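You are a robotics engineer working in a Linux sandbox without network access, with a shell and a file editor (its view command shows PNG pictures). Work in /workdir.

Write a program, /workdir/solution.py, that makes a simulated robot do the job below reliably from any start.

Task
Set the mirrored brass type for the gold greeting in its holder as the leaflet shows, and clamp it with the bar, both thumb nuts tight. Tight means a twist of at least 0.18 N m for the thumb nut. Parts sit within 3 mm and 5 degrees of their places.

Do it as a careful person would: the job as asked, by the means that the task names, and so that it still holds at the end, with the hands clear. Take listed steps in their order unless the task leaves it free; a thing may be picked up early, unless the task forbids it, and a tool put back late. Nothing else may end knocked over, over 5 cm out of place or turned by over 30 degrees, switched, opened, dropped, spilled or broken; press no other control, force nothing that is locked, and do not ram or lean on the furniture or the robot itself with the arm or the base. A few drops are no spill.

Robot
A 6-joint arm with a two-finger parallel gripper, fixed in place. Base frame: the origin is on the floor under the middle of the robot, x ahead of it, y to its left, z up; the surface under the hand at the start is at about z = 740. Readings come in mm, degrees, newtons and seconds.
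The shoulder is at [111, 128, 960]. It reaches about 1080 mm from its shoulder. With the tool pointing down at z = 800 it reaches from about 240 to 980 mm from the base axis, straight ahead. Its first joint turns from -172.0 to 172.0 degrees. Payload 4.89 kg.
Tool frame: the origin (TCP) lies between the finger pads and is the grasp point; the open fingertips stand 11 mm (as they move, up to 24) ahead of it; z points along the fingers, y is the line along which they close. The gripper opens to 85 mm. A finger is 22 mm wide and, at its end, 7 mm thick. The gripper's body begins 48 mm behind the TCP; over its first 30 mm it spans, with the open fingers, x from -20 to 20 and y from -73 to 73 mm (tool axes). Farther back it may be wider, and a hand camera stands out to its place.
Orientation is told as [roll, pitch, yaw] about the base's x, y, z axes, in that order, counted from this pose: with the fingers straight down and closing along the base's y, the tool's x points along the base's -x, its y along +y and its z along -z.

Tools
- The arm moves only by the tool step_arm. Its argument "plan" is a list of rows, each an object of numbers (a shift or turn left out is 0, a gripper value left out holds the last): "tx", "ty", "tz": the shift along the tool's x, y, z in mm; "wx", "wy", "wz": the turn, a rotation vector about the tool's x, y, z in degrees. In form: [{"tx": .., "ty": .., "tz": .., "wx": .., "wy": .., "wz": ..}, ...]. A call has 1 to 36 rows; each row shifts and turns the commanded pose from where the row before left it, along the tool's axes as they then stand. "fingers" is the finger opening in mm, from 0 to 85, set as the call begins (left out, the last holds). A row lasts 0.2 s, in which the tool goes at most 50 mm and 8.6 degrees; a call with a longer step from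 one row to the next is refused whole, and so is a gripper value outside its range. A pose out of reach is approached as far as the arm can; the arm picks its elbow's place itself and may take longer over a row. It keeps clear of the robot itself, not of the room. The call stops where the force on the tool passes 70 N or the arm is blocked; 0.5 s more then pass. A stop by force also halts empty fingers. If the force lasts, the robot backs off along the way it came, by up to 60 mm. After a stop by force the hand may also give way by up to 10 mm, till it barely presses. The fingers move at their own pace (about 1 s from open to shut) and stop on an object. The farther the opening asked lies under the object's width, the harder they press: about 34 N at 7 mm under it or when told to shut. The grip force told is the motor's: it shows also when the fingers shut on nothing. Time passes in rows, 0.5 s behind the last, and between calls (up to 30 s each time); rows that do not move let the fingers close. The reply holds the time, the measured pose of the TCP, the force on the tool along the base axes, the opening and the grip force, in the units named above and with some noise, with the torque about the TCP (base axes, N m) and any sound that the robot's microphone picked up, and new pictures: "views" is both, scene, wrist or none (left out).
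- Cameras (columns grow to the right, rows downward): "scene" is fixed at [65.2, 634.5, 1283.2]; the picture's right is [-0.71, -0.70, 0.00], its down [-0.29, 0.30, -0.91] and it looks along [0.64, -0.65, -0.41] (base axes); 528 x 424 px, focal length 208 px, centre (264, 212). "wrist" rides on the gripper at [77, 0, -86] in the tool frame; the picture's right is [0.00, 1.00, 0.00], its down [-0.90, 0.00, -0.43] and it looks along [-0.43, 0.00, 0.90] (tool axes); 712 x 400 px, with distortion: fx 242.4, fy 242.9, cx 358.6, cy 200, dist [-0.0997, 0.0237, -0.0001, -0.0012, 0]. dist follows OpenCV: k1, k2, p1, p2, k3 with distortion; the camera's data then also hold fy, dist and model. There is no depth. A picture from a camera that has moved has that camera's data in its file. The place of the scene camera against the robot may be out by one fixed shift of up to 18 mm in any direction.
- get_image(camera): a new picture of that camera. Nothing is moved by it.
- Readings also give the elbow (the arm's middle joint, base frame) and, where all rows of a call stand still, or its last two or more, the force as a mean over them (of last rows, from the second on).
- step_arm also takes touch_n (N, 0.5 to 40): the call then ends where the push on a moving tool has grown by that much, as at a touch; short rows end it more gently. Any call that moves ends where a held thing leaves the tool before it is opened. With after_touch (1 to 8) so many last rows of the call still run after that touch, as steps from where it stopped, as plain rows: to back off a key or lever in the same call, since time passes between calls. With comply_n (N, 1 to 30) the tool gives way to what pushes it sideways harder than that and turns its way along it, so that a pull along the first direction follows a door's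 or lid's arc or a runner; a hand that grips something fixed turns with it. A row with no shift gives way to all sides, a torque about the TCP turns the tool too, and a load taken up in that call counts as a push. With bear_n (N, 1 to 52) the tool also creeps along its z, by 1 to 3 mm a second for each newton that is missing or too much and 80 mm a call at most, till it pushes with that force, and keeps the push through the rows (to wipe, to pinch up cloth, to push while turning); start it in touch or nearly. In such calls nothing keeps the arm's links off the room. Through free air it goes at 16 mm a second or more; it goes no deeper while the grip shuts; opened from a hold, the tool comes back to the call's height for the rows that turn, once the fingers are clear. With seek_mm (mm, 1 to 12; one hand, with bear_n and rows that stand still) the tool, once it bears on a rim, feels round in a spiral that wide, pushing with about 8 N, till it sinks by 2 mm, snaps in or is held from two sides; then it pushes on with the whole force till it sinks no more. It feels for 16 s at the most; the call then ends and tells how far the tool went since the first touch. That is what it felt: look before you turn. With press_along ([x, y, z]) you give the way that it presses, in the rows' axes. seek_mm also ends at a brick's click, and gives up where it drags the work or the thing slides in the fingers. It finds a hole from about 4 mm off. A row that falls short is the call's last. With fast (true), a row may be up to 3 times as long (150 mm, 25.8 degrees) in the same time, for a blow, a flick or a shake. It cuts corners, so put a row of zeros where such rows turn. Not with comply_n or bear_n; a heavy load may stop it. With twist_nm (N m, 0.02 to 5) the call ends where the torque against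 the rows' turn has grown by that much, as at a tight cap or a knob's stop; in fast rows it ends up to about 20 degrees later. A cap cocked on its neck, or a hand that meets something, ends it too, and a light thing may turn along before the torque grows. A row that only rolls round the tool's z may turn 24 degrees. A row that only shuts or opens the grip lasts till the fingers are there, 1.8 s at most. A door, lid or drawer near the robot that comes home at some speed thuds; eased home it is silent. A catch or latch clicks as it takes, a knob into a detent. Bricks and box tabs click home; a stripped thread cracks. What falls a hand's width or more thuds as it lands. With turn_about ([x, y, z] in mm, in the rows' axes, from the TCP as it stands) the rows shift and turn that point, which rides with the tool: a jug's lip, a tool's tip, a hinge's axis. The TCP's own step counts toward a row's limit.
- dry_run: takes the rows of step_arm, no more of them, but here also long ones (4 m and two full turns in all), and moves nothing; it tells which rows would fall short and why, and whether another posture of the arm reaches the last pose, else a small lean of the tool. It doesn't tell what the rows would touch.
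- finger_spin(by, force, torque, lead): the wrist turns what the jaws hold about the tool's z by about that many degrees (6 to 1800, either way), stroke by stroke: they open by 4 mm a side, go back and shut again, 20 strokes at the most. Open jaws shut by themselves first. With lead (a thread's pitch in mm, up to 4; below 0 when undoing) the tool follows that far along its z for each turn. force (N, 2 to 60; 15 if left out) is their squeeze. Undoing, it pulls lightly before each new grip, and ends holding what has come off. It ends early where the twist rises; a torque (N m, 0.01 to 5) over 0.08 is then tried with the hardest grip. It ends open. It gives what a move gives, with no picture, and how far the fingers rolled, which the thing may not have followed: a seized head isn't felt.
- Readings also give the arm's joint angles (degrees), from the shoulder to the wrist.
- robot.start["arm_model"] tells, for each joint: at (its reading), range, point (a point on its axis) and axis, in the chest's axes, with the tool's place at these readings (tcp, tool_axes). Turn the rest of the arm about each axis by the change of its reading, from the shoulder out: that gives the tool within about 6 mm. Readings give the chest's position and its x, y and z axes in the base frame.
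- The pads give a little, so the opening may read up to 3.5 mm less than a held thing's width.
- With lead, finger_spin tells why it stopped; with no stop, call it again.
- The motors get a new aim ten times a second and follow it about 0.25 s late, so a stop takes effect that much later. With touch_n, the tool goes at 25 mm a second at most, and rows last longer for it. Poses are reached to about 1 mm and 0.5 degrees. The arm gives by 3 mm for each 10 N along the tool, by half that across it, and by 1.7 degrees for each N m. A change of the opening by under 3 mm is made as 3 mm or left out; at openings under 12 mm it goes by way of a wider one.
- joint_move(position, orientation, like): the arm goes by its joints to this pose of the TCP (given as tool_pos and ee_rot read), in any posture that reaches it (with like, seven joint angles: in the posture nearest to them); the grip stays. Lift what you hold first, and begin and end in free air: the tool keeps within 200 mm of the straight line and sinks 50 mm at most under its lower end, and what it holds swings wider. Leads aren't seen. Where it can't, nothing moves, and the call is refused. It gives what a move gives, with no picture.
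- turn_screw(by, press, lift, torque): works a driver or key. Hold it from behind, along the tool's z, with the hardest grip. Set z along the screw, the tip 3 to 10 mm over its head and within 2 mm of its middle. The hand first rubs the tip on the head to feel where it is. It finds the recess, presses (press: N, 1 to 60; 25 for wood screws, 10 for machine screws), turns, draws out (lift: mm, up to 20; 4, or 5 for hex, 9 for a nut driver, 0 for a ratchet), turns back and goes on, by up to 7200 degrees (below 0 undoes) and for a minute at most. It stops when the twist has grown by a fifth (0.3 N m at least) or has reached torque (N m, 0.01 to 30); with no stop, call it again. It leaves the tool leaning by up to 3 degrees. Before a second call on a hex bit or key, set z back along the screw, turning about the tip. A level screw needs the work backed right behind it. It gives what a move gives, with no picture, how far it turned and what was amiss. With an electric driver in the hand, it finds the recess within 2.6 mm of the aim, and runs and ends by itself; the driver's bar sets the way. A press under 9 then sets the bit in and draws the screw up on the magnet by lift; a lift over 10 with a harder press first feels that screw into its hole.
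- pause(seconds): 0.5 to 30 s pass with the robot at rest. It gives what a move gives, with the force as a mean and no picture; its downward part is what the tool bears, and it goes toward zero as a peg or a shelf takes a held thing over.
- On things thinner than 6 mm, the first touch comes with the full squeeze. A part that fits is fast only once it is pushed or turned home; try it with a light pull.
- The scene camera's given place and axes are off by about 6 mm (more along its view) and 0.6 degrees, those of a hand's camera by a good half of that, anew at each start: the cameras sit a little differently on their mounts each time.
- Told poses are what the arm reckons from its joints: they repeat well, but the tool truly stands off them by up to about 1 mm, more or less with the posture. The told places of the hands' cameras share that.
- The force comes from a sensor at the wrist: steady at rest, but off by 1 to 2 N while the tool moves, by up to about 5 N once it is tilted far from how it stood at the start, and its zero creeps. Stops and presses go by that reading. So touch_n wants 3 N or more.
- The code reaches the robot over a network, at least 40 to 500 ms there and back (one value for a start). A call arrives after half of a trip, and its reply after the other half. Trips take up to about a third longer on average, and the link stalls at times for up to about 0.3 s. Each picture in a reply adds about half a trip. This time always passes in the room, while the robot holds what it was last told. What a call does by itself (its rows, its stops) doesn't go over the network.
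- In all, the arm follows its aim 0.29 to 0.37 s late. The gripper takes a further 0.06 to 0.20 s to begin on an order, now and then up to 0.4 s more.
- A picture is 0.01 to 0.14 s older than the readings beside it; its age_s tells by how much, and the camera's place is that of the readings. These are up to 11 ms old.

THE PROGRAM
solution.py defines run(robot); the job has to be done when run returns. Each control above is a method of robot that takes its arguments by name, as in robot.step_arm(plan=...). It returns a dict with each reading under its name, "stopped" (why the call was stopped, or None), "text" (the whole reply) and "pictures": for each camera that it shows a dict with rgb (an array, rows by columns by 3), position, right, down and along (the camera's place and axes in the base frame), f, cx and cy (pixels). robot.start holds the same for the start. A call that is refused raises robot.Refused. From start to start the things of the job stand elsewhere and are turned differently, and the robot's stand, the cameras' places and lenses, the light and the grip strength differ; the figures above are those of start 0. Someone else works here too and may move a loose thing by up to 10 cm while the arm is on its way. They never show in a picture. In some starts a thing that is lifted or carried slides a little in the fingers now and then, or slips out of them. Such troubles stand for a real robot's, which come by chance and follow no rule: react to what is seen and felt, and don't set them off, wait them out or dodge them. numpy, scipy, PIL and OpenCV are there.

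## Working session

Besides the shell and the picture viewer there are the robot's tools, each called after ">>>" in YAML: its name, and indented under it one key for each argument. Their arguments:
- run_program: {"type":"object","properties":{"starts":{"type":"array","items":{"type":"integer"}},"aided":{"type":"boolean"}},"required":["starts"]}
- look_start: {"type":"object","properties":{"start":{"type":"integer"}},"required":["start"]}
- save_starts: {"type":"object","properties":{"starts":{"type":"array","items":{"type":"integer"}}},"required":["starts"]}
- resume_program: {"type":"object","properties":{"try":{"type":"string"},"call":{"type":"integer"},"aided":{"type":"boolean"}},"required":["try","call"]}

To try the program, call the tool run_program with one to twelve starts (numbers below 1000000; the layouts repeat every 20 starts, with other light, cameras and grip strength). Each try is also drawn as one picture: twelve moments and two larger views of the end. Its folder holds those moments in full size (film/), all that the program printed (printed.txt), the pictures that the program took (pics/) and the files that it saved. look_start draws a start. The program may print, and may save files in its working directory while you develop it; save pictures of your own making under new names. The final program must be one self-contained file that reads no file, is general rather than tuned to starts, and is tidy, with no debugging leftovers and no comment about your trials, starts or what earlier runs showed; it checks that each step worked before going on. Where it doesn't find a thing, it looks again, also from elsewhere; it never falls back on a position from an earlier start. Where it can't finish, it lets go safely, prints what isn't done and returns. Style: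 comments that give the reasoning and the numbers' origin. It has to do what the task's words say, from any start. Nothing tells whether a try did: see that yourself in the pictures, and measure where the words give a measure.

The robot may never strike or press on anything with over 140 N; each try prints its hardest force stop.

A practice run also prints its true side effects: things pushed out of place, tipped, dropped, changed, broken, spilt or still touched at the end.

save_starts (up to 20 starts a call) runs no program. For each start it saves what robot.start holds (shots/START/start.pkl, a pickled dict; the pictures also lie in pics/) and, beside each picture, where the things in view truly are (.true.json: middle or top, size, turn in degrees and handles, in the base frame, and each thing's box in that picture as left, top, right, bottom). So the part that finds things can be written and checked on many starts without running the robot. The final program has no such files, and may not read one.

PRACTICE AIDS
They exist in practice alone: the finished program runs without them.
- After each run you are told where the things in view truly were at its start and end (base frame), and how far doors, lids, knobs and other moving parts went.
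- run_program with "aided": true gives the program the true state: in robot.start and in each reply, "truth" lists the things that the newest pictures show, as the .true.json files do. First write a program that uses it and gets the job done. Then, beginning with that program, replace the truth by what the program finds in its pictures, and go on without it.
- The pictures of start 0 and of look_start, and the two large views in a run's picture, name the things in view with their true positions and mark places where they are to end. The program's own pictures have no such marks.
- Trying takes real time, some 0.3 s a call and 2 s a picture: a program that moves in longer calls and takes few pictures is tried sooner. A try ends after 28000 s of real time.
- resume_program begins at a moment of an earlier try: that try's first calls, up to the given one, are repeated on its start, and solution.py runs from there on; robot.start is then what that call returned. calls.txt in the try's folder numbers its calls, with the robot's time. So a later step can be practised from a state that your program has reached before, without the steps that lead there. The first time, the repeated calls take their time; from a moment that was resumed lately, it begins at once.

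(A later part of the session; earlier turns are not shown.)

```bash
cd /workdir/dev; cat p9_job.py
```

```text
# ---------------------------------------------------------------------------------------
# The job
# ---------------------------------------------------------------------------------------
def block_places():
    """Each block's pose on the holder. The rows are 130 mm long in channels of 131."""
    places = {}
    for side, names in ROWS:
        edge = CHANNEL_END
        for name in names:
            places[name] = flat(edge - WIDTH[name] / 2, side * ROW_Y, PLATE[2])
            edge -= WIDTH[name]
    return places


PLACES = {**block_places(), 'bar': flat(0, 0, COLLAR_TOP),
          **{name: flat(side * STUD_X, 0, COLLAR_TOP + BAR[2]) for name, side in zip(NUTS, (1, -1))}}
THREAD = 6.0                        # a nut put on its stud rests this far above the bar
NUT_GAP = 38.0
TIGHTENING = NUTS[::-1] * 2         # each nut works on the other through the bar: in turn, twice
TWIST, LEAST_TWIST = 0.26, 0.2      # N m: over the 0.18 asked, and gentle for an M6 thread


class Job(Handler):
    """The leaflet's steps. Each ends with a check, and raises Setback if that fails."""

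    def __init__(self, robot):
        super().__init__(robot)
        self.screwed = set()        # the nuts that have been turned onto their threads
        self.tight = []             # the nuts in the order in which they came tight

    def on_holder(self):
        """The pose of the held thing in the holder's axes."""
        return between(self.poses['holder'], self.arm.pose @ self.in_hand)

    def above(self, place):
        """How far the held thing is above its place."""
        return self.on_holder()[2, 3] - place[2, 3]

    def tool_for(self, place):
        return self.poses['holder'] @ place @ np.linalg.inv(self.in_hand)

    def hover(self, place, height, slack):
        """Bring the held thing to a height over its place, and measure it and the holder in
        one picture, so that the camera's own errors cancel. Returns the tool's pose for the place.

        A thing that slides in the fingers mostly sinks; slack is how far off it may be besides.
        What sits so that the fingers would not go into the holder is put down to be taken anew."""
        name = self.held
        for _ in range(3):
            planned = self.tool_for(place)
            self.travel(raised(planned, height), step_mm=20, look=True)
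            self.check_hold()
            view, believed = self.snap(), self.arm.pose @ self.in_hand
            solids = [(believed, box(170, 60, 80))] * (name == 'bar')       # its ends alone show well
            pose, share = best_fit(SHAPES[name], [believed], [view], slack, solids)
            for sunk in (4, 8, 12):
                other = best_fit(SHAPES[name], [raised(believed, -sunk)], [view], slack, solids)
                pose, share = other if other[1] > share + 0.08 else (pose, share)
            if share > 0.55:
                self.in_hand = between(self.arm.pose, pose)
            if not self.follow_holder(view):
                continue
            tool = self.tool_for(place)
            askew = tilt_of(self.grip.pose @ self.in_hand) > 8 or self.room(tool, self.grip.width + 4) < 0.3
            if share <= 0.55 or askew:
                self.put_down()
                raise Setback(f'the {name} sat askew in the fingers')
            if apart(tool, planned) < 12:
                return tool
        raise Setback('the holder does not stay put')

    def lower(self, tool, place, within):
        """Feel the held thing down into its place. Where it stays on a rim, rub it round there."""
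        arm = self.arm
        arm.feel(raised(tool, -3), 6, 1.5)
        self.check_hold()
        if self.above(place) > within:
            arm.run([arm.aim] * 6, free=False, bear_n=10, seek_mm=2.5)
            arm.forget_aim()
            self.check_hold()
        if self.above(place) > within:
            raise Setback(f'the {self.held} stops {self.above(place):.0f} mm above its place')

    def view_holder(self):
        """Views of the whole holder from its two long sides, which together show heights well."""
        middle = carry(self.poses['holder'], UP * COLLAR_TOP)
        turn = (yaw_of(self.poses['holder']) - np.degrees(np.arctan2(middle[1], middle[0]))) % 180
        views = [view for side in (-90, 90) for view in self.look(middle, 230, wrap(turn + side))]
        if not views:
            raise Setback('there is no room to look at the holder')
        return views

    def sits(self, name, place, views):
        """Whether the views show the thing in its place, inside the 3 mm and 5 degrees allowed."""
        wanted, solids = self.poses['holder'] @ place, self.solids(name) + self.held_solids()
        shape, slack = SHAPES[name], (2, 1, 2, 3, 3, 2)
        # Dark edges do not show among the dark faces of the type. So a block is judged by its
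        # glyph alone, which any tilt would shift, and the bar by its ends.
        if name in WIDTH:
            shape, slack = block_shape(name, False), (2, 2, 2, 0, 0, 2)
        elif name == 'bar':
            solids.append((wanted, box(2 * CHANNEL_END, 60, 80)))
        pose, share = best_fit(shape, [wanted], views, slack, solids)
        miss = between(wanted, pose)
        return share > (0.65 if name in WIDTH else 0.5) and np.linalg.norm(miss[:3, 3]) < 2.8 and tilt_of(miss) < 4.5

    def inspect(self, name, place, views):
        """Check a thing that was just let go, and count it as done."""
        self.follow_holder(views[-1])
        if not self.sits(name, place, views):
            self.lose(name)
            raise Setback(f'the {name} does not sit in its place')
        self.poses[name] = self.poses['holder'] @ place
        self.done.append(name)

    def review(self):
        """See that the type set so far still stands, since what falls on it may shift it.
        A block that has shifted is to be set anew, and so are those after it in its row."""
        views = self.view_holder()
        self.follow_holder(views[-1])
        for _, names in ROWS:
            for name in [n for n in names if n in self.done]:
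                face = carry(self.poses[name], [UP * FACE])
                clear = [view for view in views if view.sees(face, self.solids(name) + self.held_solids())[0]]
                if clear and not self.sits(name, PLACES[name], clear):
                    self.done = [n for n in self.done if n not in names[names.index(name):]]
                    self.lose(name)

    def find_missing(self):
        for name in PLACES:
            if name not in self.poses and name != self.held:
                self.search(name)

    def make_way(self, name):
        """Take off the holder what lies there before its turn, the last first."""
        for other in reversed(PLACES):
            if other in self.poses.keys() - {name, *self.done} and self.over('holder', SHAPES[other].corners(self.poses[other])):
                if self.held:
                    self.put_down()
                    self.find_missing()
                self.pick(other)
                self.put_down()
                self.find_missing()

    def set_block(self, name, attempt):
        arm, place = self.arm, PLACES[name]
        self.take(name)
        tool = self.hover(place, 48, (1.5, 2, 3, 1, 5, 3))
        along = self.poses['holder'][:3, 0]
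        # It comes down 2 mm off the block before it and is then pushed up to that, with 4 N
        # or a little more: the arm gives 1 mm to that, and the holder stays put.
        aside, pressed = shifted(tool, -2 * along), shifted(tool, 2.5 * along)
        push = 4.0 + min(attempt, 2)
        self.go(raised(aside, 36))
        if arm.feel(raised(aside, 11.5), 6, 4) and self.above(place) > 14:
            raise Setback(f'the {name} met something above its place')
        if name in (ROWS[0][1][-1], ROWS[1][1][-1]):
            # The last of a row has 1 mm to spare, so it is pushed up while over the end wall.
            arm.feel(raised(pressed, 11.5), push, 0.7)
            self.lower(raised(arm.aim, -11.5), place, 2.5)
        else:
            self.lower(aside, place, 2.5)
            self.go(raised(arm.aim, 3), free=False)
            arm.feel(raised(pressed, arm.aim[2, 3] - tool[2, 3]), push, 0.7)
            arm.feel(raised(arm.aim, -4), 4, 1.0)
        self.let_go(7, 48)
        self.inspect(name, place, [self.snap()])

    def fit_bar(self, name):
        """Start the bar on the studs, and let it slide down them between the rows."""
        self.take(name)
        # Either way round will do; the hand turns the less.
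        place = nearest_turn(PLACES[name], self.on_holder(), 2)
        started = raised(place, STUD_TOP - COLLAR_TOP - 1)
        tool = self.hover(started, 30, (1, 0.3, 2, 0, 3, 0.2))
        self.go(raised(tool, 10), step_mm=15)
        self.lower(tool, started, 2.0)
        self.let_go(10, 40)
        self.inspect(name, place, self.view_holder())

    def nut_place(self, name):
        """A nut's place, turned so that the hand has the most room for its right-angle strokes."""
        place = PLACES[name]
        outward = unit(carry(self.poses['holder'], place[:3, 3]) * (1, 1, 0))

        def ease(yaw):
            tools = [self.tool_for(place @ flat(0, 0, 20, yaw + more)) for more in (0, -90, -45, 45, 90)]
            return min(15, *(self.room(tool, 40, name) for tool in tools)) - 3 * outward @ tools[0][:3, 0]

        return place @ flat(0, 0, 0, max(range(0, 360, 20), key=ease))

    def reach_nut(self, name):
        """Put the open fingers round a nut that is on its stud. Returns its place and height over it."""
        self.in_hand = np.linalg.inv(setting_grips(name)[0].pose)
        place = self.nut_place(name)
        for _ in range(3):
            self.travel(raised(self.tool_for(place), 50), NUT_GAP, look=True)
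            view = self.snap()
            if self.follow_holder(view):
                break
        wanted = self.poses['holder'] @ place
        pose, share = max((fit(SHAPES[name], raised(wanted, z), [view], (0.4, 0.4, 3, 0, 0, 0), solids=self.solids(name))
                           for z in (0, 5)), key=lambda result: result[1])
        if share < 0.5:
            self.lose(name)
            raise Setback(f'the {name} is not on its stud')
        height = max(0.0, pose[2, 3] - wanted[2, 3])
        self.go(raised(self.tool_for(place), height + 14))
        if self.arm.feel(raised(self.tool_for(place), height), 6, 3) and self.above(place) > height + 2:
            raise Setback(f'the fingers met something on the way to the {name}')
        return place, height

    def run_nut_down(self, name):
        """Screw a nut down till it all but touches. The bar lies on the type, so a nut
        tightened alone would lever its other end up."""
        arm, stud = self.arm, self.poses['holder'] @ PLACES[name]
        if name in self.poses and apart(self.poses[name], stud) < 2.5 and tilt_of(self.poses[name]) < 8:
            place, height = self.reach_nut(name)
            # The thread takes a nut one way up only; the other way up, it drops onto the bar.
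            if height < THREAD / 2 and name not in self.screwed:
                self.poses[name] = SHAPES[name].turned_over(self.poses['holder'] @ place)
                raise Setback(f'the {name} has to be turned over')
        else:
            self.take(name)
            place = self.nut_place(name)
            tool = self.hover(place, 35, (1.5, 2, 3, 3, 3, 0))
            self.go(raised(tool, THREAD + 9))
            self.lower(raised(tool, THREAD - 2), place, THREAD + 2.6)
            if self.above(place) < THREAD - 2:
                self.let_go(12, 30)
                self.poses[name] = stud
                raise Setback(f'the {name} went down past the start of the thread')
            height, self.held = THREAD, None
            self.in_hand[2, 3] = self.grip.pose[2, 3]       # as it is gripped from the first turn on
        self.poses[name] = self.poses['holder'] @ place
        self.screwed.add(name)
        # One turn takes up the thread. A call lasts a minute at most, which is nearly three.
        for most in (1.0, 2.5, 2.5, 2.5):
            if height < 0.5:
                break
            turns = min(most, (height - 0.3) / PITCH)
            arm.read(arm.robot.finger_spin(by=360.0 * turns, lead=PITCH, torque=LEAST_TWIST, force=20))
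            arm.forget_aim()
            height -= PITCH * abs(arm.reply['fingers rolled']) / 360
            if arm.reply['stopped']:
                break
            # The arm may stick on steps as small as the lead, so it is set to the nut's height anew.
            self.go(raised(self.tool_for(place), height + 8), raised(self.tool_for(place), height), free=False)
        self.go(raised(arm.aim, 55), step_mm=15, look=True)
        self.inspect(name, place, [self.snap()])

    def tighten_nut(self, name):
        """Right-angle strokes at full squeeze, till the wrist feels the nut stand up to the twist.

        The pads slip at about 0.012 N m for each newton of squeeze, so a weak grip never gets
        to the full twist. It takes the nut as far as it can, and is then held to the least."""
        arm = self.arm
        self.reach_nut(name)
        start = arm.aim @ flat(0, 0, 0, -45)
        for twist in [TWIST] * 5 + [LEAST_TWIST] * 3:
            self.go(start)
            arm.set_fingers(0)
            # Slowly, since the stop comes a third of a second late.
            stopped = arm.run([start @ flat(0, 0, 0, a) for a in range(3, 91, 3)], free=False, twist_nm=twist)
            arm.set_fingers(NUT_GAP)
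            if stopped:
                break
        self.go(raised(arm.aim, 55), step_mm=15)
        if 'torque grew' not in (stopped or ''):
            raise Setback(f'the {name} did not come tight: {stopped or "it still turns"}')
        self.tight.append(name)

    def next_step(self, attempt):
        """Do the first of the leaflet's steps that is still open."""
        if self.held and attempt % 3 == 2:      # twice in vain with one grip: take it anew
            self.put_down()
        self.find_missing()
        if self.done and 'bar' not in self.done and (attempt or len(self.done) == len(block_places())):
            self.review()
            self.find_missing()
        name = next((name for name in PLACES if name not in self.done), None)
        if name is None:
            return self.tighten_nut(TIGHTENING[len(self.tight)])
        self.tight.clear()
        if self.held not in (None, name):
            self.put_down()
            self.find_missing()
        self.make_way(name)
        if name in WIDTH:
            return self.set_block(name, attempt)
        return self.run_nut_down(name) if name in NUTS else self.fit_bar(name)

    def persist(self, step):
        """Go at a step till it works out, ten times at the most."""
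        for attempt in range(10):
            try:
                if attempt:
                    self.recover()
                return step(attempt)
            except Setback as setback:
                print(f'Setback: {setback}')
        raise GiveUp('the same step failed ten times')

    def check_all(self, attempt):
        """A last look; what is clearly seen to be amiss no longer counts as done."""
        self.review()
        views = self.view_holder()
        for name in ('bar', *NUTS):
            if not self.sits(name, between(self.poses['holder'], self.poses[name]), views):
                self.done.remove(name)

    def carry_out(self):
        self.persist(lambda attempt: self.survey())
        for _ in range(3 * (len(PLACES) + len(TIGHTENING))):
            self.persist(self.next_step)
            if len(self.tight) == len(TIGHTENING):
                return self.persist(self.check_all)
        raise GiveUp('the type does not stay in its place')

    def stand_clear(self, attempt):
        if self.held:
            self.put_down()
        self.go(raised(self.arm.aim, max(0.0, BENCH + 220 - self.arm.aim[2, 3])))


def run(robot):
    job = Job(robot)
    try:
        job.carry_out()
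    except (GiveUp, robot.Refused) as reason:
        print(f'Cannot go on: {reason}')
    try:
        job.persist(job.stand_clear)
    except (GiveUp, robot.Refused) as reason:
        print(f'The hand could not be brought clear: {reason}')
    left = [f'{name} not in place' for name in PLACES if name not in job.done]
    left += [f'{name} not tight' for name in NUTS if name not in job.tight]
    print(f'Not done: {", ".join(left)}' if left else 'The type is set and clamped, both nuts tight.')
```

```bash
cd /workdir/dev; cat p1_parts.py p2_arm.py p3_view.py
```

```text
"""Set the mirrored brass type for WITH LOVE in its holder and clamp it.

The leaflet's steps: star and W, then I, T, H in the upper row; L and O, then V, E, heart
in the lower row, each row filled from the right; the bar over the studs; two thumb nuts.

Everything is found with the wrist camera: roughly by colour and outline, then exactly by
fitting the edges of a model. Lengths are in mm and angles in degrees; a pose is a 4 x 4
matrix in the base frame. A part's own origin is the middle of its underside.
"""
import copy
import functools
import itertools

import cv2
import numpy as np
from scipy.optimize import least_squares
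from scipy.spatial.transform import Rotation

# ---------------------------------------------------------------------------------------
# The parts. Sizes were measured in close pictures with a calibrated camera.
# ---------------------------------------------------------------------------------------
BENCH = 740.0                       # height of the bench top, from the robot's description

WIDTH = {'star': 25, 'heart': 30, 'W': 36, 'V': 27, 'T': 26, 'O': 29, 'L': 21, 'K': 32,
         'I': 15, 'H': 28, 'E': 23, 'A': 31}            # in the order of the tray's pockets
FOOT, HEAD = 40.0, 28.0             # a block's length at its foot and at its head
SHOULDER, NECK, FACE = 8.0, 30.0, 32.0                  # tops of foot, head and raised glyph
ROWS = ((1, ('star', 'W', 'I', 'T', 'H')), (-1, ('L', 'O', 'V', 'E', 'heart')))
TWO_WAY = ('I', 'H', 'O')           # blocks that look the same after half a turn
ALIKE = {'star': 5, **dict.fromkeys(TWO_WAY, 2)}        # in how many turns a glyph looks the same

TRAY, TRAY_TOP, POCKET_FLOOR = 250.0, 12.0, 7.0
POCKET = {name: (90.0 - 60 * (i % 4), 82.0 * (i // 4 - 1)) for i, name in enumerate(WIDTH)}

PLATE = (250.0, 104.0, 12.0)        # the holder's plate; the holder is the same end for end
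CHANNEL_END, CHANNEL_SIDE, ROW_Y = 65.5, 43.0, 22.5     # inner faces of its walls; a row's middle
END_WALL_TOP, SIDE_WALL_TOP, DIVIDER_TOP = 19.0, 21.0, 17.0
STUD_X, STUD_TOP, COLLAR_TOP = 105.0, 40.0, 20.0

REST_BOARD = (150.0, 250.0, 9.0)    # the board on which bar and nuts are laid out
REST_TOP = 19.0                     # the height of the bar's two rests on it
BAR = (232.0, 15.0, 10.0)
NUTS = ('first nut', 'second nut')
NUT_RADIUS, NUT_HEIGHT = 13.0, 12.0
PITCH = 1.0                         # the studs are 6 mm thick: M6
LEAFLET, LEAFLET_LEAN = (420.0, 320.0), 31.0            # it stands leaning back


class GiveUp(Exception):
    """The job cannot be carried on; the text says why."""


class Setback(Exception):
    """A step did not work out, but it may at another go."""


# ---------------------------------------------------------------------------------------
# Poses
# ---------------------------------------------------------------------------------------
UP = np.array([0.0, 0.0, 1.0])


def spin(vector):
    """Rotation matrix of a rotation vector in degrees."""
    return cv2.Rodrigues(np.radians(np.asarray(vector, float)))[0]


def spin_vector(matrix):
    return Rotation.from_matrix(matrix).as_rotvec(degrees=True)


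def frame(position=(0, 0, 0), turn=(0, 0, 0)):
    """Pose from a position and a rotation matrix or vector."""
    pose = np.eye(4)
    pose[:3, :3] = turn if np.ndim(turn) == 2 else spin(turn)
    pose[:3, 3] = position
    return pose


def flat(x, y, z, yaw=0.0):
    return frame((x, y, z), (0, 0, yaw))


def shifted(pose, shift):
    """The pose moved along the base axes."""
    return frame(pose[:3, 3] + shift, pose[:3, :3])


def raised(pose, height):
    return shifted(pose, UP * height)


def carry(pose, points):
    return np.asarray(points, float) @ pose[:3, :3].T + pose[:3, 3]


def local(pose, points):
    return (np.asarray(points, float) - pose[:3, 3]) @ pose[:3, :3]


def between(a, b):
    """Pose b in the axes of pose a."""
    return np.linalg.inv(a) @ b


def apart(a, b):
    """Level distance between two poses."""
    return float(np.linalg.norm(a[:2, 3] - b[:2, 3]))


def yaw_of(pose):
    return float(np.degrees(np.arctan2(pose[1, 0], pose[0, 0])))


def tilt_of(pose):
    return float(np.degrees(np.arccos(np.clip(pose[2, 2], -1, 1))))


def wrap(angle):
    return (angle + 180.0) % 360.0 - 180.0


def nearest_turn(pose, other, ways):
    """The pose turned about its z, by a whole share of a turn, to lie most like the other."""
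    step = 360 / ways
    return pose @ flat(0, 0, 0, step * round(yaw_of(between(pose, other)) / step))


def unit(vector):
    return vector / (np.linalg.norm(vector, axis=-1, keepdims=True) + 1e-12)


def swing(start, end):
    """The shortest rotation vector that turns one unit vector into another."""
    axis = np.cross(start, end)
    return unit(axis) * np.degrees(np.arctan2(np.linalg.norm(axis), start @ end))


def box(x, y, z):
    """A box as its (low, high) corners; a single number is a size centred on the origin."""
    return np.array([sorted(s) if np.ndim(s) else (-s / 2, s / 2) for s in (x, y, z)], float).T


def corner_points(corners):
    return np.where(np.arange(8)[:, None] & (1, 2, 4), corners[1], corners[0])


def box_distance(points, pose, corners):
    """Distance of points from a box, below zero inside it."""
    p = local(pose, points)
    out = np.maximum(corners[0] - p, p - corners[1])
    return np.linalg.norm(np.maximum(out, 0), axis=-1) + np.minimum(out.max(axis=-1), 0)


# ---------------------------------------------------------------------------------------
# The arm
# ---------------------------------------------------------------------------------------
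FINGERS_DOWN = np.diag([-1.0, 1.0, -1.0])               # tool axes at roll = pitch = yaw = 0
CAMERA_AT = np.array([77.0, 0.0, -86.0])                # in the tool frame
CAMERA_BOX = box((40, 105), 90, (-130, -76))


def tip_ahead(gap):
    """How far the fingertips stand ahead of the TCP: 11 mm open, 24.3 mm nearly shut.

    In between they ride on the arc of a 57 mm link."""
    return 24.4 - 57.0 * (1 - np.sqrt(1 - ((gap / 2 - 6.0) / 57.0) ** 2))


def hand_boxes(gap):
    """The room that the hand takes up, as boxes in the tool frame."""
    tip, boxes = tip_ahead(gap), []
    for s in (1, -1):
        boxes.append(box(22, (s * gap / 2, s * (gap / 2 + 7.5)), (tip - 38, tip)))
        boxes.append(box(15, (s * gap / 2, s * (gap / 2 + 12.5)), (tip - 38, tip - 6)))
        boxes.append(box(38, (s * max(gap / 2 - 12, min(gap / 2, 14)), s * (gap / 2 + 26)), (-48, tip - 38)))
    return boxes + [box(40, max(gap + 61, 120), (-78, -48)), box(80, 110, (-200, -78))]


def skin(corners, spacing):
    """Points all over the surface of a box."""
    ticks = [np.linspace(a, b, int(np.ceil((b - a) / spacing)) + 1) for a, b in corners.T]
    points = np.stack(np.meshgrid(*ticks), -1).reshape(-1, 3)
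    return points[box_distance(points, np.eye(4), corners) > -1e-6]


@functools.cache
def hand_points(gap):
    """Points on hand and camera, and how far each must keep off things beyond the usual:
    the farther from the fingertips, the less exactly the shape is known."""
    points = np.vstack([skin(b, 3.8 if b[1, 2] > 0 else 14) for b in hand_boxes(gap) + [CAMERA_BOX]])
    return points, np.clip((-points[:, 2] - 15) / 10, 0, 6)


def tool_pose(position, yaw, lean=(0, 0, 0)):
    """Fingers down, turned by yaw, then leant by a level rotation vector."""
    return frame(position, spin(lean) @ spin((0, 0, yaw)) @ FINGERS_DOWN)


def yaw_and_lean(tool):
    lean = swing(UP, -tool[:3, 2])
    return yaw_of(spin(-lean) @ tool[:3, :3] @ FINGERS_DOWN), lean


class Arm:
    """Moves to absolute poses by relative rows, and knows what the joints can reach."""

    STEP_MM, STEP_DEG, MAX_ROWS = 45.0, 8.0, 36         # a little inside step_arm's limits

    def __init__(self, robot):
        self.robot = robot
        self.model = robot.start['arm_model']
        self.chest = frame(robot.start['chest position'], np.array(robot.start['chest axes']).T)
        self.mount = np.zeros(6)    # how the wrist camera truly sits against its told place
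        self.read(robot.start)
        self.forget_aim()

    def read(self, reply):
        self.reply = reply
        turn = Rotation.from_euler('xyz', reply['ee_rot'], degrees=True).as_matrix()
        self.pose = frame(reply['tool_pos'], turn @ FINGERS_DOWN)
        self.gap = reply['finger_gap']
        self.force = np.array(reply['force'], float)
        self.joints = np.array(reply['joint angles'], float)

    # Rows add to the commanded pose, which is not told, and the tool lands about 0.3 mm and
    # 0.2 degrees off it. A small Kalman filter over the landings keeps track of that pose.
    def forget_aim(self):
        self.aim = self.pose.copy()
        self.doubt = np.diag([1.0, 1.0, 1.0, 0.1, 0.1, 0.1])

    def update_aim(self, before, landed_freely):
        spread = np.eye(6)
        spread[:3, 3:] = np.radians(np.cross(np.eye(3), self.aim[:3, 3] - before[:3, 3])).T
        self.doubt = spread @ self.doubt @ spread.T + np.diag([3e-3] * 3 + [1e-5] * 3)
        if landed_freely:
            miss = np.r_[self.pose[:3, 3] - self.aim[:3, 3],
                         spin_vector(self.pose[:3, :3] @ self.aim[:3, :3].T)]
            if np.linalg.norm(miss[:3]) > 6 or np.linalg.norm(miss[3:]) > 2:
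                return self.forget_aim()
            scatter = np.diag([0.1, 0.1, 0.2, 0.04, 0.04, 0.06])
            gain = self.doubt @ np.linalg.inv(self.doubt + scatter)
            step = gain @ miss
            self.aim = frame(self.aim[:3, 3] + step[:3], spin(step[3:]) @ self.aim[:3, :3])
            self.doubt = (np.eye(6) - gain) @ self.doubt

    def forward(self, joints):
        """Tool pose at these joint angles, its change per degree of each, and the joints' places."""
        total, axes, points = self.chest, [], []
        for angle, at, point, axis in zip(joints, self.model['at'], self.model['point'],
                                          self.model['axis']):
            axes.append(total[:3, :3] @ axis)
            points.append(carry(total, point))
            turn = spin(np.multiply(axis, angle - at))
            total = total @ frame(point - turn @ point, turn)
        tool = total @ frame(self.model['tcp'], np.array(self.model['tool_axes']).T)
        slope = np.vstack([np.radians(np.cross(axes, tool[:3, 3] - points)).T, np.transpose(axes)])
        return tool, slope, np.array(points)

    def solve(self, tool, start=None):
        """Joint angles for a tool pose in the present posture, or None if out of reach."""
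        joints = np.array(self.joints if start is None else start)
        now = self.forward(joints)[0]
        swivel = wrap(np.degrees(np.arctan2(tool[1, 3], tool[0, 3] - 60)
                                 - np.arctan2(now[1, 3], now[0, 3] - 60)))
        joints[0] += swivel
        joints[3] = max(joints[3], 40)          # start from a bent elbow, off the singularity
        joints[6] += wrap(swivel - yaw_and_lean(tool)[0] + yaw_and_lean(now)[0])
        weight = np.array([1, 1, 1, 5, 5, 5.0])
        for _ in range(15):
            now, slope, _ = self.forward(joints)
            miss = weight * np.r_[tool[:3, 3] - now[:3, 3], spin_vector(tool[:3, :3] @ now[:3, :3].T)]
            if np.linalg.norm(miss) < 0.5:
                break
            slope = weight[:, None] * slope
            step = slope.T @ np.linalg.solve(slope @ slope.T + 0.02 * np.eye(6), miss)
            joints += step * min(1.0, 25 / np.abs(step).max())
        else:
            return None
        joints[6] = wrap(joints[6])
        # The model is good to 6 mm, which near full stretch is some 15 degrees of the elbow.
        margin = np.array([3, 3, 0, 18, 3, 3, 5.0])
        low, high = np.transpose(self.model['range'])
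        if np.any(joints < low + margin - 1e-6) or np.any(joints > high - margin + 1e-6):
            return None
        return joints

    def line(self, start, end, step_mm, turns=0):
        """Poses along a straight line; turns adds whole turns to the short way round."""
        (yaw0, lean0), (yaw1, lean1) = yaw_and_lean(start), yaw_and_lean(end)
        turn = wrap(yaw1 - yaw0) + 360 * turns
        shift = end[:3, 3] - start[:3, 3]
        count = int(np.ceil(max(np.linalg.norm(shift) / step_mm, 0.01,
                                (abs(turn) + np.linalg.norm(lean1 - lean0)) / self.STEP_DEG)))
        return [tool_pose(start[:3, 3] + shift * s, yaw0 + turn * s, lean0 + (lean1 - lean0) * s)
                for s in np.arange(1, count + 1) / count]

    def run(self, poses, look=False, free=True, **options):
        """Go through the poses, one row each. Returns why the arm stopped, or None."""
        for first in range(0, len(poses), self.MAX_ROWS):
            part, before, rows = poses[first:first + self.MAX_ROWS], self.aim, []
            for a, b in zip([before] + part, part):
                step = between(a, b)
                values = np.round(np.r_[step[:3, 3], spin_vector(step[:3, :3])], 5)
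                rows.append(dict(zip(('tx', 'ty', 'tz', 'wx', 'wy', 'wz'), map(float, values))))
            last = first + self.MAX_ROWS >= len(poses)
            self.read(self.robot.step_arm(plan=rows, views='wrist' if look and last else 'none',
                                          **options))
            stopped = self.reply['stopped']
            if stopped and 'touch_n' in options and 'as much as was asked' in stopped:
                # The command then lies on the rows' line, as far along as the tool got.
                nearest = min(part, key=lambda p: np.linalg.norm(p[:3, 3] - self.pose[:3, 3]))
                way = unit(part[-1][:3, 3] - before[:3, 3])
                self.aim = shifted(nearest, way * (way @ (self.pose[:3, 3] - nearest[:3, 3])))
                self.doubt[:3, :3] += 0.5 * np.outer(way, way)
            elif stopped:
                self.forget_aim()
            else:
                self.aim = part[-1]
                self.update_aim(before, free and last)
            if stopped:
                return stopped
        return None

    def move(self, *targets, step_mm=STEP_MM, look=False, **options):
        """Straight lines through the targets, turning the way that the last joint allows."""
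        poses, here, joints = [], self.aim, self.joints
        for target in targets:
            there = self.solve(target, joints)
            turns = 0
            if there is not None:
                needed = (there[0] - joints[0]) - (there[6] - joints[6])
                turns = round((needed - wrap(yaw_and_lean(target)[0] - yaw_and_lean(here)[0])) / 360)
                joints = there
            # A still row keeps the lagging arm from cutting the corner or blurring the picture.
            poses += self.line(here, target, step_mm, turns) + [target]
            here = target
        return self.run(poses, look, **options)

    def feel(self, target, newtons, step_mm=2.0, **options):
        """Creep to the target; True if something was touched on the way."""
        return self.run(self.line(self.aim, target, step_mm), free=False, touch_n=newtons,
                        **options) is not None

    def set_fingers(self, gap, look=False, free=False):
        """Open or shut on the spot and wait for it: the full stroke takes 1 s, 0.4 s late."""
        rows = 3 + int(abs(gap - self.gap) / 17)
        return self.run([self.aim] * rows, look, free, fingers=float(gap))

    def view(self):
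        """The wrist picture of the last reply, or a new one."""
        if 'wrist' not in (self.reply.get('pictures') or {}):
            self.run([self.aim], look=True, free=False)
        return View(self.reply['pictures']['wrist'], self.pose, self.gap).mounted(self.mount)


# ---------------------------------------------------------------------------------------
# Pictures and edge fitting
# ---------------------------------------------------------------------------------------
class View:
    """A picture with its camera, and with the hand that hides a part of it."""

    def __init__(self, picture, tool=None, gap=85.0):
        self.image = cv2.GaussianBlur(np.asarray(picture['rgb'], np.float32), (0, 0), 0.6)
        left, _, right = np.linalg.svd([picture['right'], picture['down'], picture['along']])
        self.told = self.camera = frame(picture['position'], (left @ right).T)
        self.focal = np.array([picture['f'], picture.get('fy', picture['f'])], float)
        self.centre = np.array([picture['cx'], picture['cy']], float)
        self.lens = np.array(picture.get('dist', np.zeros(5)), float)
        self.tool = tool
        self.hand = [] if tool is None else [(tool, b + [[-1], [1]]) for b in hand_boxes(gap)]

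    def mounted(self, mount):
        view = copy.copy(self)
        view.camera = self.told @ frame(mount[:3], mount[3:])
        return view

    @property
    def eye(self):
        return self.camera[:3, 3]

    def project(self, points):
        p = local(self.camera, points)
        depth = np.maximum(p[..., 2], 1.0)
        x, y = np.clip(p[..., 0] / depth, -4, 4), np.clip(p[..., 1] / depth, -4, 4)
        k1, k2, p1, p2, k3 = self.lens
        r = x * x + y * y
        gain = 1 + r * (k1 + r * (k2 + r * k3))
        return np.stack([x * gain + 2 * p1 * x * y + p2 * (r + 2 * x * x),
                         y * gain + 2 * p2 * x * y + p1 * (r + 2 * y * y)], -1) * self.focal + self.centre

    def on_level(self, pixels, z):
        """Where the rays of these pixels meet the height z."""
        pixels = np.asarray(pixels, float)
        matrix = np.array([[self.focal[0], 0, self.centre[0]], [0, self.focal[1], self.centre[1]], [0, 0, 1]])
        ideal = cv2.undistortPointsIter(pixels.reshape(-1, 1, 2), matrix, self.lens, None, None,
                                        (cv2.TERM_CRITERIA_COUNT, 20, 0)).reshape(-1, 2)
        rays = np.c_[ideal, np.ones(len(ideal))] @ self.camera[:3, :3].T
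        points = self.eye + rays * ((z - self.eye[2]) / np.minimum(rays[:, 2:], -0.05))
        return points.reshape(pixels.shape[:-1] + (3,))

    def sees(self, points, solids=(), border=3):
        """Which points are in the picture and not behind the hand or a (pose, box) solid."""
        pixels = self.project(points)
        size = np.array(self.image.shape[1::-1])
        seen = np.all((pixels >= border) & (pixels < size - 1 - border), axis=-1)
        seen &= local(self.camera, points)[..., 2] > 20
        for pose, corners in [*self.hand, *solids]:
            p = local(pose, points)
            way = local(pose, self.eye) - p + 1e-9
            near, far = (corners[0] + 0.5 - p) / way, (corners[1] - 0.5 - p) / way
            enter, leave = np.minimum(near, far).max(axis=-1), np.maximum(near, far).min(axis=-1)
            seen &= ~((leave > enter) & (leave > 0) & (enter < 1))
        return seen

    def sample(self, pixels, image=None):
        pixels = pixels.astype(np.float32)
        return cv2.remap(self.image if image is None else image, pixels[..., 0], pixels[..., 1],
                         cv2.INTER_LINEAR)
```

```bash
cd /workdir/dev; cat p6_scene.py p7_scout.py
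```

```text
# ---------------------------------------------------------------------------------------
# The bench as it is known, and moving about over it
# ---------------------------------------------------------------------------------------
BOARDS = ('tray', 'holder', 'rest board')
CRUISE = BENCH + 60                 # clears all that lies about: a block on the tray is 52 high


class Scene:
    """Where the things are believed to be, and the room that they leave to the arm."""

    def __init__(self, robot):
        self.arm = Arm(robot)
        self.poses = {}
        self.held = None            # the name of the thing in the fingers
        self.in_hand = None         # its pose in the tool frame
        self.done = []              # the things that are in their places on the holder

    def solids(self, *but):
        return [solid for name, pose in self.poses.items() if name not in but
                for solid in SHAPES[name].solids(pose)]

    def held_solids(self):
        return SHAPES[self.held].solids(self.arm.pose @ self.in_hand) if self.held else []

    def over(self, board, points):
        """Whether any of the points lies over this board."""
        half = SHAPES[board].boxes[0][1, :2]
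        return board in self.poses and np.any(np.all(np.abs(local(self.poses[board], points)[..., :2]) < half, -1))

    def ground(self, point):
        """Height of the board or the bench under a point."""
        return BENCH + max(SHAPES[board].boxes[0][1, 2] * self.over(board, point) for board in BOARDS)

    def distance(self, points, *but, extra=0.0):
        """How near the points come to the bench or to a thing, up to 20 mm."""
        room = min(20.0, np.min(points[:, 2] - BENCH - extra))
        middle = points.mean(axis=0)
        spread = np.linalg.norm(points - middle, axis=1).max() + np.max(extra)
        for pose, corners in self.solids(*but):
            if box_distance(middle, pose, corners) < spread + room:
                room = min(room, np.min(box_distance(points, pose, corners) - extra))
        return float(room)

    def room(self, tool, gap, *but):
        """The clearance of hand, camera and wrist at this pose; far below 0 if out of reach."""
        joints = self.arm.solve(tool)
        if joints is None:
            return -1000.0
        points, extra = hand_points(round(gap))
        wrist = self.arm.forward(joints)[2][4:]             # its joints are 130 mm thick
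        return min(self.distance(carry(tool, points), *but, extra=extra),
                   self.distance(wrist, *but, extra=75.0))

    def lowest(self, tool, gap):
        """Height of the lowest point of the hand and of what it holds."""
        points = [hand_points(round(gap))[0]]
        if self.held:
            points.append(SHAPES[self.held].corners(self.in_hand))
        return carry(tool, np.vstack(points))[:, 2].min()

    def aloft(self, tool, gap):
        """The pose raised to where all that the arm carries is at cruising height."""
        return raised(tool, max(0.0, CRUISE - self.lowest(tool, gap)))

    def go(self, *targets, **options):
        """A move that is not meant to touch anything."""
        stopped = self.arm.move(*targets, **options)
        if stopped:
            raise Setback(stopped)

    def travel(self, target, gap=None, **options):
        """Go to a pose in free air: straight if that way is clear, else in an arch."""
        arm = self.arm
        if gap is not None:
            options['fingers'] = float(gap)
        gap = max(arm.gap, gap or 0)
        start = self.aloft(arm.aim, gap)
        ways = [[start, target]]
        for rise in (30, 80, 150):
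            top = max(start[2, 3], target[2, 3]) + rise
            ways.append([raised(start, rise), raised(target, rise), target])
            middle = arm.line(start, target, 10)
            middle = middle[len(middle) // 2]
            inward = -unit(middle[:3, 3] * (1, 1, 0)) * rise
            ways.append([start, shifted(middle, inward + UP * (top - middle[2, 3])), target])

        def tightest(way):
            poses = [p for a, b in zip(way, way[1:]) for p in arm.line(a, b, 40)]
            return min(min(self.room(p, gap), self.lowest(p, gap) - CRUISE + 15) for p in poses)

        enough = min(8.0, self.room(start, gap), self.room(target, gap)) - 1
        way = next((w for w in ways if tightest(w) >= enough), None) or max(ways, key=tightest)
        self.go(*way[int(way[0][2, 3] < arm.aim[2, 3] + 1):], **options)

    def viewpoint(self, point, distance, turn=0.0, lean=0.0):
        """A pose from which the point lies mid-picture, above the fingers.

        At turn 0 the camera is on the robot's side of the hand; lean tips the fingers away
        from the robot. Both are changed as little as reach and room allow."""
        outward = unit(point * (1, 1, 0))
        bearing = np.degrees(np.arctan2(outward[1], outward[0]))
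        sight = CAMERA_AT + distance * spin((0, -18, 0)) @ UP
        changes = itertools.product((0, 15, -15, 30, -30, 50, -50, 80, -80), (0, 8, 16, 24, 32, 40, 50))
        for more_turn, more_lean in sorted(changes, key=lambda c: abs(c[0]) + 2 * c[1]):
            tool = tool_pose(point, bearing + turn + more_turn, np.cross(outward, UP) * (lean + more_lean))
            tool = self.aloft(tool @ frame(-sight), 85)
            if self.room(tool, 85) >= 15:
                return tool
        return None


# ---------------------------------------------------------------------------------------
# Looking for things
# ---------------------------------------------------------------------------------------
FAR, NEAR = 400.0, 200.0            # camera distances for an overview and for a close look


class Scout(Scene):
    """Finds the things with the wrist camera."""

    def __init__(self, robot):
        super().__init__(robot)
        self.first_pictures = robot.start['pictures']
        self.bench = None           # its colour in the wrist camera
        self.survey_views = []
        self.last_seen = {}         # the poses that things had before they went missing

    def snap(self):
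        view = self.arm.view()
        view.tones = Tones(view, bench_colour(view) if self.bench is None else self.bench)
        return view

    def look(self, point, distance, turn=0.0, lean=0.0):
        """Views of the point: one, or none if there is no place to see it from."""
        tool = self.viewpoint(np.asarray(point, float), distance, turn, lean)
        if tool is None:
            return []
        self.travel(tool, look=True)
        return [self.snap()]

    def screens(self):
        """The leaflet has brass type printed on it, which must not be taken for the real."""
        return SHAPES['leaflet'].solids(self.poses['leaflet']) if 'leaflet' in self.poses else []

    def glyphs(self, view):
        return find_glyphs(view, BENCH + POCKET_FLOOR + FACE, self.screens())

    def overviews(self, *first):
        """Overviews of the points given, then of more and more of the bench round the first."""
        grid = [carry(flat(0, 0, BENCH, bearing), (radius, 0, 0))
                for radius in (480, 780) for bearing in range(-60, 121, 20)]
        grid.sort(key=lambda p: np.linalg.norm(p - first[0]))
        for point in [*first, *grid[:10]]:
            yield from self.look(point, FAR)

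    # -- the survey at the start ----------------------------------------------------------

    def find_tray(self, *first):
        """The tray's pose follows from the glyphs that stand in their pockets."""
        for view in self.overviews(*first):
            glyphs = self.glyphs(view)
            pockets = np.array([(*POCKET[name], 0) for name in glyphs]).reshape(-1, 3)
            places = np.array([pose[:3, 3] for pose in glyphs.values()]).reshape(-1, 3) * (1, 1, 0)
            best = []
            for name, pose in glyphs.items():
                tray = flat(*pose[:2, 3], 0, yaw_of(pose)) @ flat(*-np.array(POCKET[name]), 0)
                agree = np.flatnonzero(np.linalg.norm(carry(tray, pockets) - places, axis=1) < 14)
                best = max(best, agree, key=len)
            if len(best) >= 5:
                a, b = (p[best] - p[best].mean(axis=0) for p in (pockets, places))
                tray = flat(0, 0, BENCH, np.degrees(np.arctan2(np.cross(a, b)[:, 2].sum(), np.sum(a * b))))
                tray = shifted(tray, (places[best] - carry(tray, pockets[best])).mean(axis=0) * (1, 1, 0))
                self.poses = {'tray': tray}
                self.bench = bench_colour(view)
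                self.note_blocks(view, {name: pose for name, pose in glyphs.items() if apart(pose, tray) < 150})
                return view
        raise GiveUp('the tray of type was not found')

    def calibrate(self):
        """Find how the camera sits on the hand: it is off its told place by up to 7 mm.

        Only the right mount keeps the glyphs in their pockets, at their known height, while
        the hand turns, leans, rises and sinks over the tray. True if such a mount was found."""
        tray = self.poses['tray']
        centre = carry(tray, UP * (POCKET_FLOOR + FACE))
        names = [n for n in WIDTH if n in self.poses and self.in_pocket(self.poses[n]) == POCKET[n]]
        pockets = np.array([(*POCKET[n], POCKET_FLOOR + FACE) for n in names])
        sightings = []
        for distance, turn, lean in ((230, 0, 22), (330, -95, 0), (220, -45, -15), (320, 45, -15), (210, 95, 0)):
            for view in self.look(centre, distance, turn, lean):
                glyphs = self.glyphs(view)
                seen = [n for n in names if n in glyphs]
                if seen:
                    pixels = np.array([view.project(carry(glyphs[n], UP * FACE)) for n in seen])
                    sightings.append((view, [names.index(n) for n in seen], pixels))
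        # How far off may be: the mount, the tray's pose, and each block in its pocket.
        slack = np.r_[[6] * 3, [1] * 3, 10, 10, 0.5, 3, [0.5] * 2 * len(names)]

        def misses(x):
            faces = carry(tray @ flat(*x[6:10]), pockets + np.c_[x[10:].reshape(-1, 2), np.zeros(len(names))])
            pixels = [(view.mounted(x[:6]).project(faces[which]) - seen).ravel() for view, which, seen in sightings]
            return np.concatenate([*pixels, 0.3 * x / slack])           # pixels scatter by 0.3

        if len(sightings) < 4:
            return False
        x = least_squares(misses, 0 * slack, loss='soft_l1', f_scale=0.4).x
        self.arm.mount = x[:6]
        return np.percentile(np.abs(misses(x)[:-len(x)]), 85) < 0.8

    def survey(self):
        views = [self.arm.view(), View(self.first_pictures['scene'])]
        tones = [Tones(view, bench_colour(view)) for view in views]
        guess, _ = find_rectangle(views, [t.brown for t in tones], [t.bench for t in tones],
                                  (350, 150, BENCH + TRAY_TOP), 800, (TRAY, TRAY), 8, 24)
        self.find_tray(guess[:3, 3])
        for _ in range(3):
            calibrated = self.calibrate()
            views = [self.find_tray(self.poses['tray'][:3, 3])]
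            if calibrated:
                break
        else:
            raise GiveUp('the camera could not be calibrated')
        # Type is set from the tray toward its +x side, so the rest is first looked for there.
        tray = self.poses['tray']
        places = self.overviews(carry(tray, (300, 0, 0)), carry(tray, (600, 0, 0)))
        for view in places:
            views.append(view)
            if len(views) >= 3 and self.find_boards(views):
                break
        else:
            raise GiveUp('the holder or the board with the bar was not found')
        leaflet, score = find_leaflet(views, self.poses['holder'][:3, 3], 550)
        if score > 0.35:
            self.poses['leaflet'] = leaflet
        self.survey_views = views
        for view in views:
            self.note_blocks(view, self.glyphs(view), *self.poses)
        # All are found before any is touched, so that the hand knows what to keep clear of.
        for name in ('bar', *NUTS, *ROWS[0][1], *ROWS[1][1]):
            if name not in self.poses:
                self.last_seen[name] = self.poses['tray' if name in WIDTH else 'rest board']
                self.search(name, views)

    def find_boards(self, views, names=('holder', 'rest board')):
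        """The two grey plates, told apart by their size. True if those named were found."""
        found = {}
        for name in names:
            length, width, thick = SHAPES[name].boxes[0][1] * (2, 2, 1)
            centre = np.mean([v.tool[:3, 3] for v in views], axis=0) * (1, 1, 0) + UP * (BENCH + thick)
            # The other plate is much like it, and so is blanked out where it is known.
            others = self.solids(name, *WIDTH, 'bar', *NUTS) + [s for n, p in found.items() for s in SHAPES[n].solids(p)]
            grey = [v.tones.grey * (1 - painted(outlines(v, others), v.tones.grey.shape)) for v in views]
            pose, score = find_rectangle(views, grey, [v.tones.bench for v in views],
                                         centre, 250 + 90 * len(views), (length, width))
            pose, share = fit(SHAPES[name], raised(pose, -thick), views, (8, 8, 0, 0, 0, 4), (7, 5, 3, 2, 1.5))
            if score < 0.45 or share < 0.3:
                return False
            found[name] = pose
        if 'rest board' in found:
            def wood(pose):
                points = carry(pose, [[(x, y, 19) for x in (-52, -8) for y in (-70, 70)]])
                return top_view(views, [v.tones.brown for v in views], points, 0.0).mean()

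            found['rest board'] = max((found['rest board'] @ flat(0, 0, 0, a) for a in (0, 180)), key=wood)
        self.poses.update(found)
        return True

    def follow_holder(self, view):
        """Bring the holder's pose up to date from a close view, and with it all that is set in it.
        False if it had to be searched for, which takes the hand elsewhere."""
        before = self.poses['holder']
        solids = self.solids('holder') + self.held_solids()
        pose, share = best_fit(SHAPES['holder'], [before], [view], (5, 5, 1.5, 0, 0, 2), solids)
        pose = flat(*pose[:2, 3], BENCH, yaw_of(pose))
        if share < 0.5:
            views = []
            for view in self.overviews(before[:3, 3]):
                views.append(view)
                if self.find_boards(views, ['holder']):
                    break
            else:
                raise GiveUp('the holder was not found again')
            pose = nearest_turn(self.poses['holder'], before, 2)
        self.poses['holder'] = pose
        for name in self.done:
            self.poses[name] = pose @ between(before, self.poses[name])
        return share >= 0.5

    # -- loose parts ----------------------------------------------------------------------

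    def in_pocket(self, pose):
        """The middle of the pocket in which a block at this pose stands, or None."""
        for place in POCKET.values():
            if np.linalg.norm(local(self.poses['tray'], pose[:3, 3])[:2] - place) < 8:
                return place
        return None

    def stood(self, pose, view):
        """A block's pose as one view gives it, set down along the line of sight."""
        pixel = view.project(carry(pose, UP * FACE))
        z = BENCH + POCKET_FLOOR
        for _ in range(2):
            pose = flat(*view.on_level(pixel, z + FACE)[:2], z, yaw_of(pose))
            z = BENCH + POCKET_FLOOR if self.in_pocket(pose) else self.ground(pose[:3, 3])
        return flat(*view.on_level(pixel, z + FACE)[:2], z, yaw_of(pose))

    def as_before(self, name, pose, ways):
        """Of the turns at which a block looks alike, the one that it had, or has in the tray."""
        return nearest_turn(pose, {**self.last_seen, **self.poses}.get(name, self.poses['tray']), ways)

    def note_blocks(self, view, glyphs, *but):
        """Take note of the blocks that are new, or are clearly not where they were."""
        for name in glyphs.keys() - {self.held, *self.done, *but}:
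            pose = self.as_before(name, self.stood(glyphs[name], view), ALIKE.get(name, 1))
            if self.in_pocket(pose) and abs(yaw_of(between(self.poses['tray'], pose))) < 20:
                pose = flat(*pose[:3, 3], yaw_of(self.poses['tray']))
            # A half hidden glyph may pass for another, so a place that is taken stays so.
            if all(apart(pose, known) > 10 for other, known in self.poses.items() if other in WIDTH):
                self.poses[name] = pose

    def confirm(self, name, view):
        """Refine a thing's pose in a close view; False if it is not there."""
        pose = self.poses[name]
        slack = (4, 4, 0, 0, 0, 4) if tilt_of(pose) < 0.1 else (2, 2, 2, 2, 2, 2)
        # The star looks the same at each fifth of a turn, and the O much the same at any
        # turn, so there the block has to tell.
        turns = {'star': (0, 72, -72, 144, -144), 'O': (0, 6, -6, 12, -12)}.get(name, (0,))
        starts = [pose @ flat(0, 0, 0, turn) for turn in turns]
        pose, share = best_fit(SHAPES[name], starts, [view], slack, self.solids(name))
        # In a shadow, or dark on dark, half the edges may not show; then the colour has to bear
        # the rest out. The dark face round a glyph takes up to half of a block's votes.
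        total, cast = covered([view], [self.votes(name, view)], SHAPES[name].solids(pose))
        coloured = total > (0.1 if name in WIDTH else 0.7) * cast
        if share > 0.55 or (share > 0.3 and coloured and apart(pose, self.poses[name]) < 2.5):
            self.poses[name] = pose
            return True
        # What a search has found again in the same place is there, however badly it shows from here.
        return name in self.last_seen and apart(self.last_seen[name], self.poses[name]) < 2

    def lose(self, name):
        self.last_seen[name] = self.poses.pop(name)
        self.done = [other for other in self.done if other != name]

    def votes(self, name, view):
        """Where the view shows the thing's material, leaving out the known things made of the like."""
        if name == 'bar':
            return unexplained(view, view.tones.dark, self.solids(name, *BOARDS, 'leaflet'))
        rests = SHAPES['rest board'].solids(self.poses['rest board'])[1:]
        return unexplained(view, view.tones.brass, self.solids(name, *BOARDS, 'leaflet', 'bar') + rests)

    def likely_spots(self, name, view):
        """Places in an overview where the thing may be, the likeliest first."""
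        near = self.last_seen[name][:3, 3]
        if name == 'bar':
            pose, score = find_bar([view], near, 350)
            return [pose[:3, 3]] * (score > 0.3)
        glyphs = self.glyphs(view)
        self.note_blocks(view, glyphs, name)
        mask = cv2.morphologyEx(np.uint8(self.votes(name, view) > 0), cv2.MORPH_OPEN, np.ones((3, 3)))
        spots = [spot for spot, _ in blobs(view, mask, BENCH + 18, 200, 3500 if name in WIDTH else 1600)
                 if np.linalg.norm(spot - near) < 400 and view.sees(spot[None], self.screens())[0]]
        spots.sort(key=lambda spot: np.linalg.norm(spot - near))
        return [carry(self.stood(glyphs[name], view), UP * 16)] + spots if name in glyphs else spots

    def examine(self, name, spot):
        """Look at a spot from three sides. True if the thing is there, whichever way up."""
        shape = SHAPES[name]
        views = [view for turn in (-100, 0, 100) for view in self.look(spot, NEAR + shape.radius, turn)]
        if len(views) < 2:
            return False
        votes = [self.votes(name, view) for view in views]
        if name == 'bar':
            level = find_bar(views, spot, 80)[0]
            starts = [level @ frame((0, 0, z), spin((0, pitch, 0)) @ spin((roll, 0, 0)))
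                      for z in range(-18, 31, 6) for pitch in range(-12, 13, 4) for roll in (0, 90)]
        else:
            middle = find_middle(views, votes, spot, shape.radius / 2)
            turns = all_ways_up(range(0, 181, 30), range(0, 180, 20)) if name in WIDTH else all_ways_up(range(0, 91, 15), [0])
            starts = [frame(middle, turn) for turn in turns]
        # A block that shows its glyph is best started from that, at each turn at which it looks alike.
        ways = ALIKE.get(name, 1)
        guesses = [self.stood(glyphs[name], view) @ flat(0, 0, 0, 360 * way / ways) for view in views
                   if name in WIDTH and name in (glyphs := self.glyphs(view)) for way in range(ways)]
        starts = [start @ frame(-shape.middle) for start in starts]
        pose, share, vote = find_pose(shape, views, votes, starts, guesses, self.solids())
        # The dark face round a glyph votes against its block, so only a block may vote low.
        if share < (0.35 if vote > 0.85 else 0.5) or vote < (0.0 if name in WIDTH else 0.5):
            return False
        # Bar and nuts look the same either way up; a nut is taken to lie much as it last did.
        if name not in WIDTH and pose[:3, 2] @ (UP + 2 * (name in NUTS) * self.last_seen[name][:3, 2]) < 0:
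            pose = shape.turned_over(pose)
        if name in TWO_WAY:
            pose = self.as_before(name, pose, 2)
        # Most things lie flat on a known height; where that fits as well, it is the surer.
        upright = np.abs(pose[2, :3]) == np.abs(pose[2, :3]).max()
        righting = swing(pose[:3, :3] @ (upright * np.sign(pose[2, :3])), UP)
        middle = carry(pose, shape.middle)
        level = min((shape.laid(spin(righting) @ pose[:3, :3], middle * (1, 1, 0) + UP * (BENCH + z))
                     for z in (0, POCKET_FLOOR, REST_BOARD[2], TRAY_TOP, REST_TOP)),
                    key=lambda p: np.linalg.norm(carry(p, shape.middle) - middle))
        level, level_share = fit(shape, level, views, 3 * np.r_[~upright, upright], solids=self.solids())
        self.poses[name] = level if np.linalg.norm(righting) < 12 and level_share > share - 0.04 else pose
        return True

    def search(self, name, views=()):
        """Find a thing: in the views at hand, then in overviews round where it was last."""
        tried = []
        more_views = self.overviews(self.last_seen[name][:3, 3], self.poses['holder'][:3, 3])
        for view in itertools.chain(views[::-1], more_views):
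            for spot in self.likely_spots(name, view)[:3]:
                if sum(np.linalg.norm(spot - other) < 25 for other in tried) < 2 and len(tried) < 14:
                    tried.append(spot)
                    if self.examine(name, spot):
                        return
        raise GiveUp(f'the {name} was not found')

    def free_spot(self):
        """A point amid bare bench, in easy reach and not far from the holder."""
        step, holder = 10.0, self.poses['holder'][:3, 3]
        points = level_grid(holder, 500, step)
        bare = top_view(self.survey_views, [v.tones.bench for v in self.survey_views], points, 0.0)
        room = step * cv2.distanceTransform(np.uint8(cv2.medianBlur(bare, 3) > 0.5), cv2.DIST_L2, 5)
        for solid in self.solids():
            room = np.minimum(room, box_distance(points, *solid))
        awkward = np.maximum(np.abs(np.hypot(points[..., 0], points[..., 1]) - 620) - 130, 0)
        score = np.minimum(room, 150) - 0.1 * np.linalg.norm(points - holder, axis=-1) - awkward
        return points.reshape(-1, 3)[score.argmax()]
```

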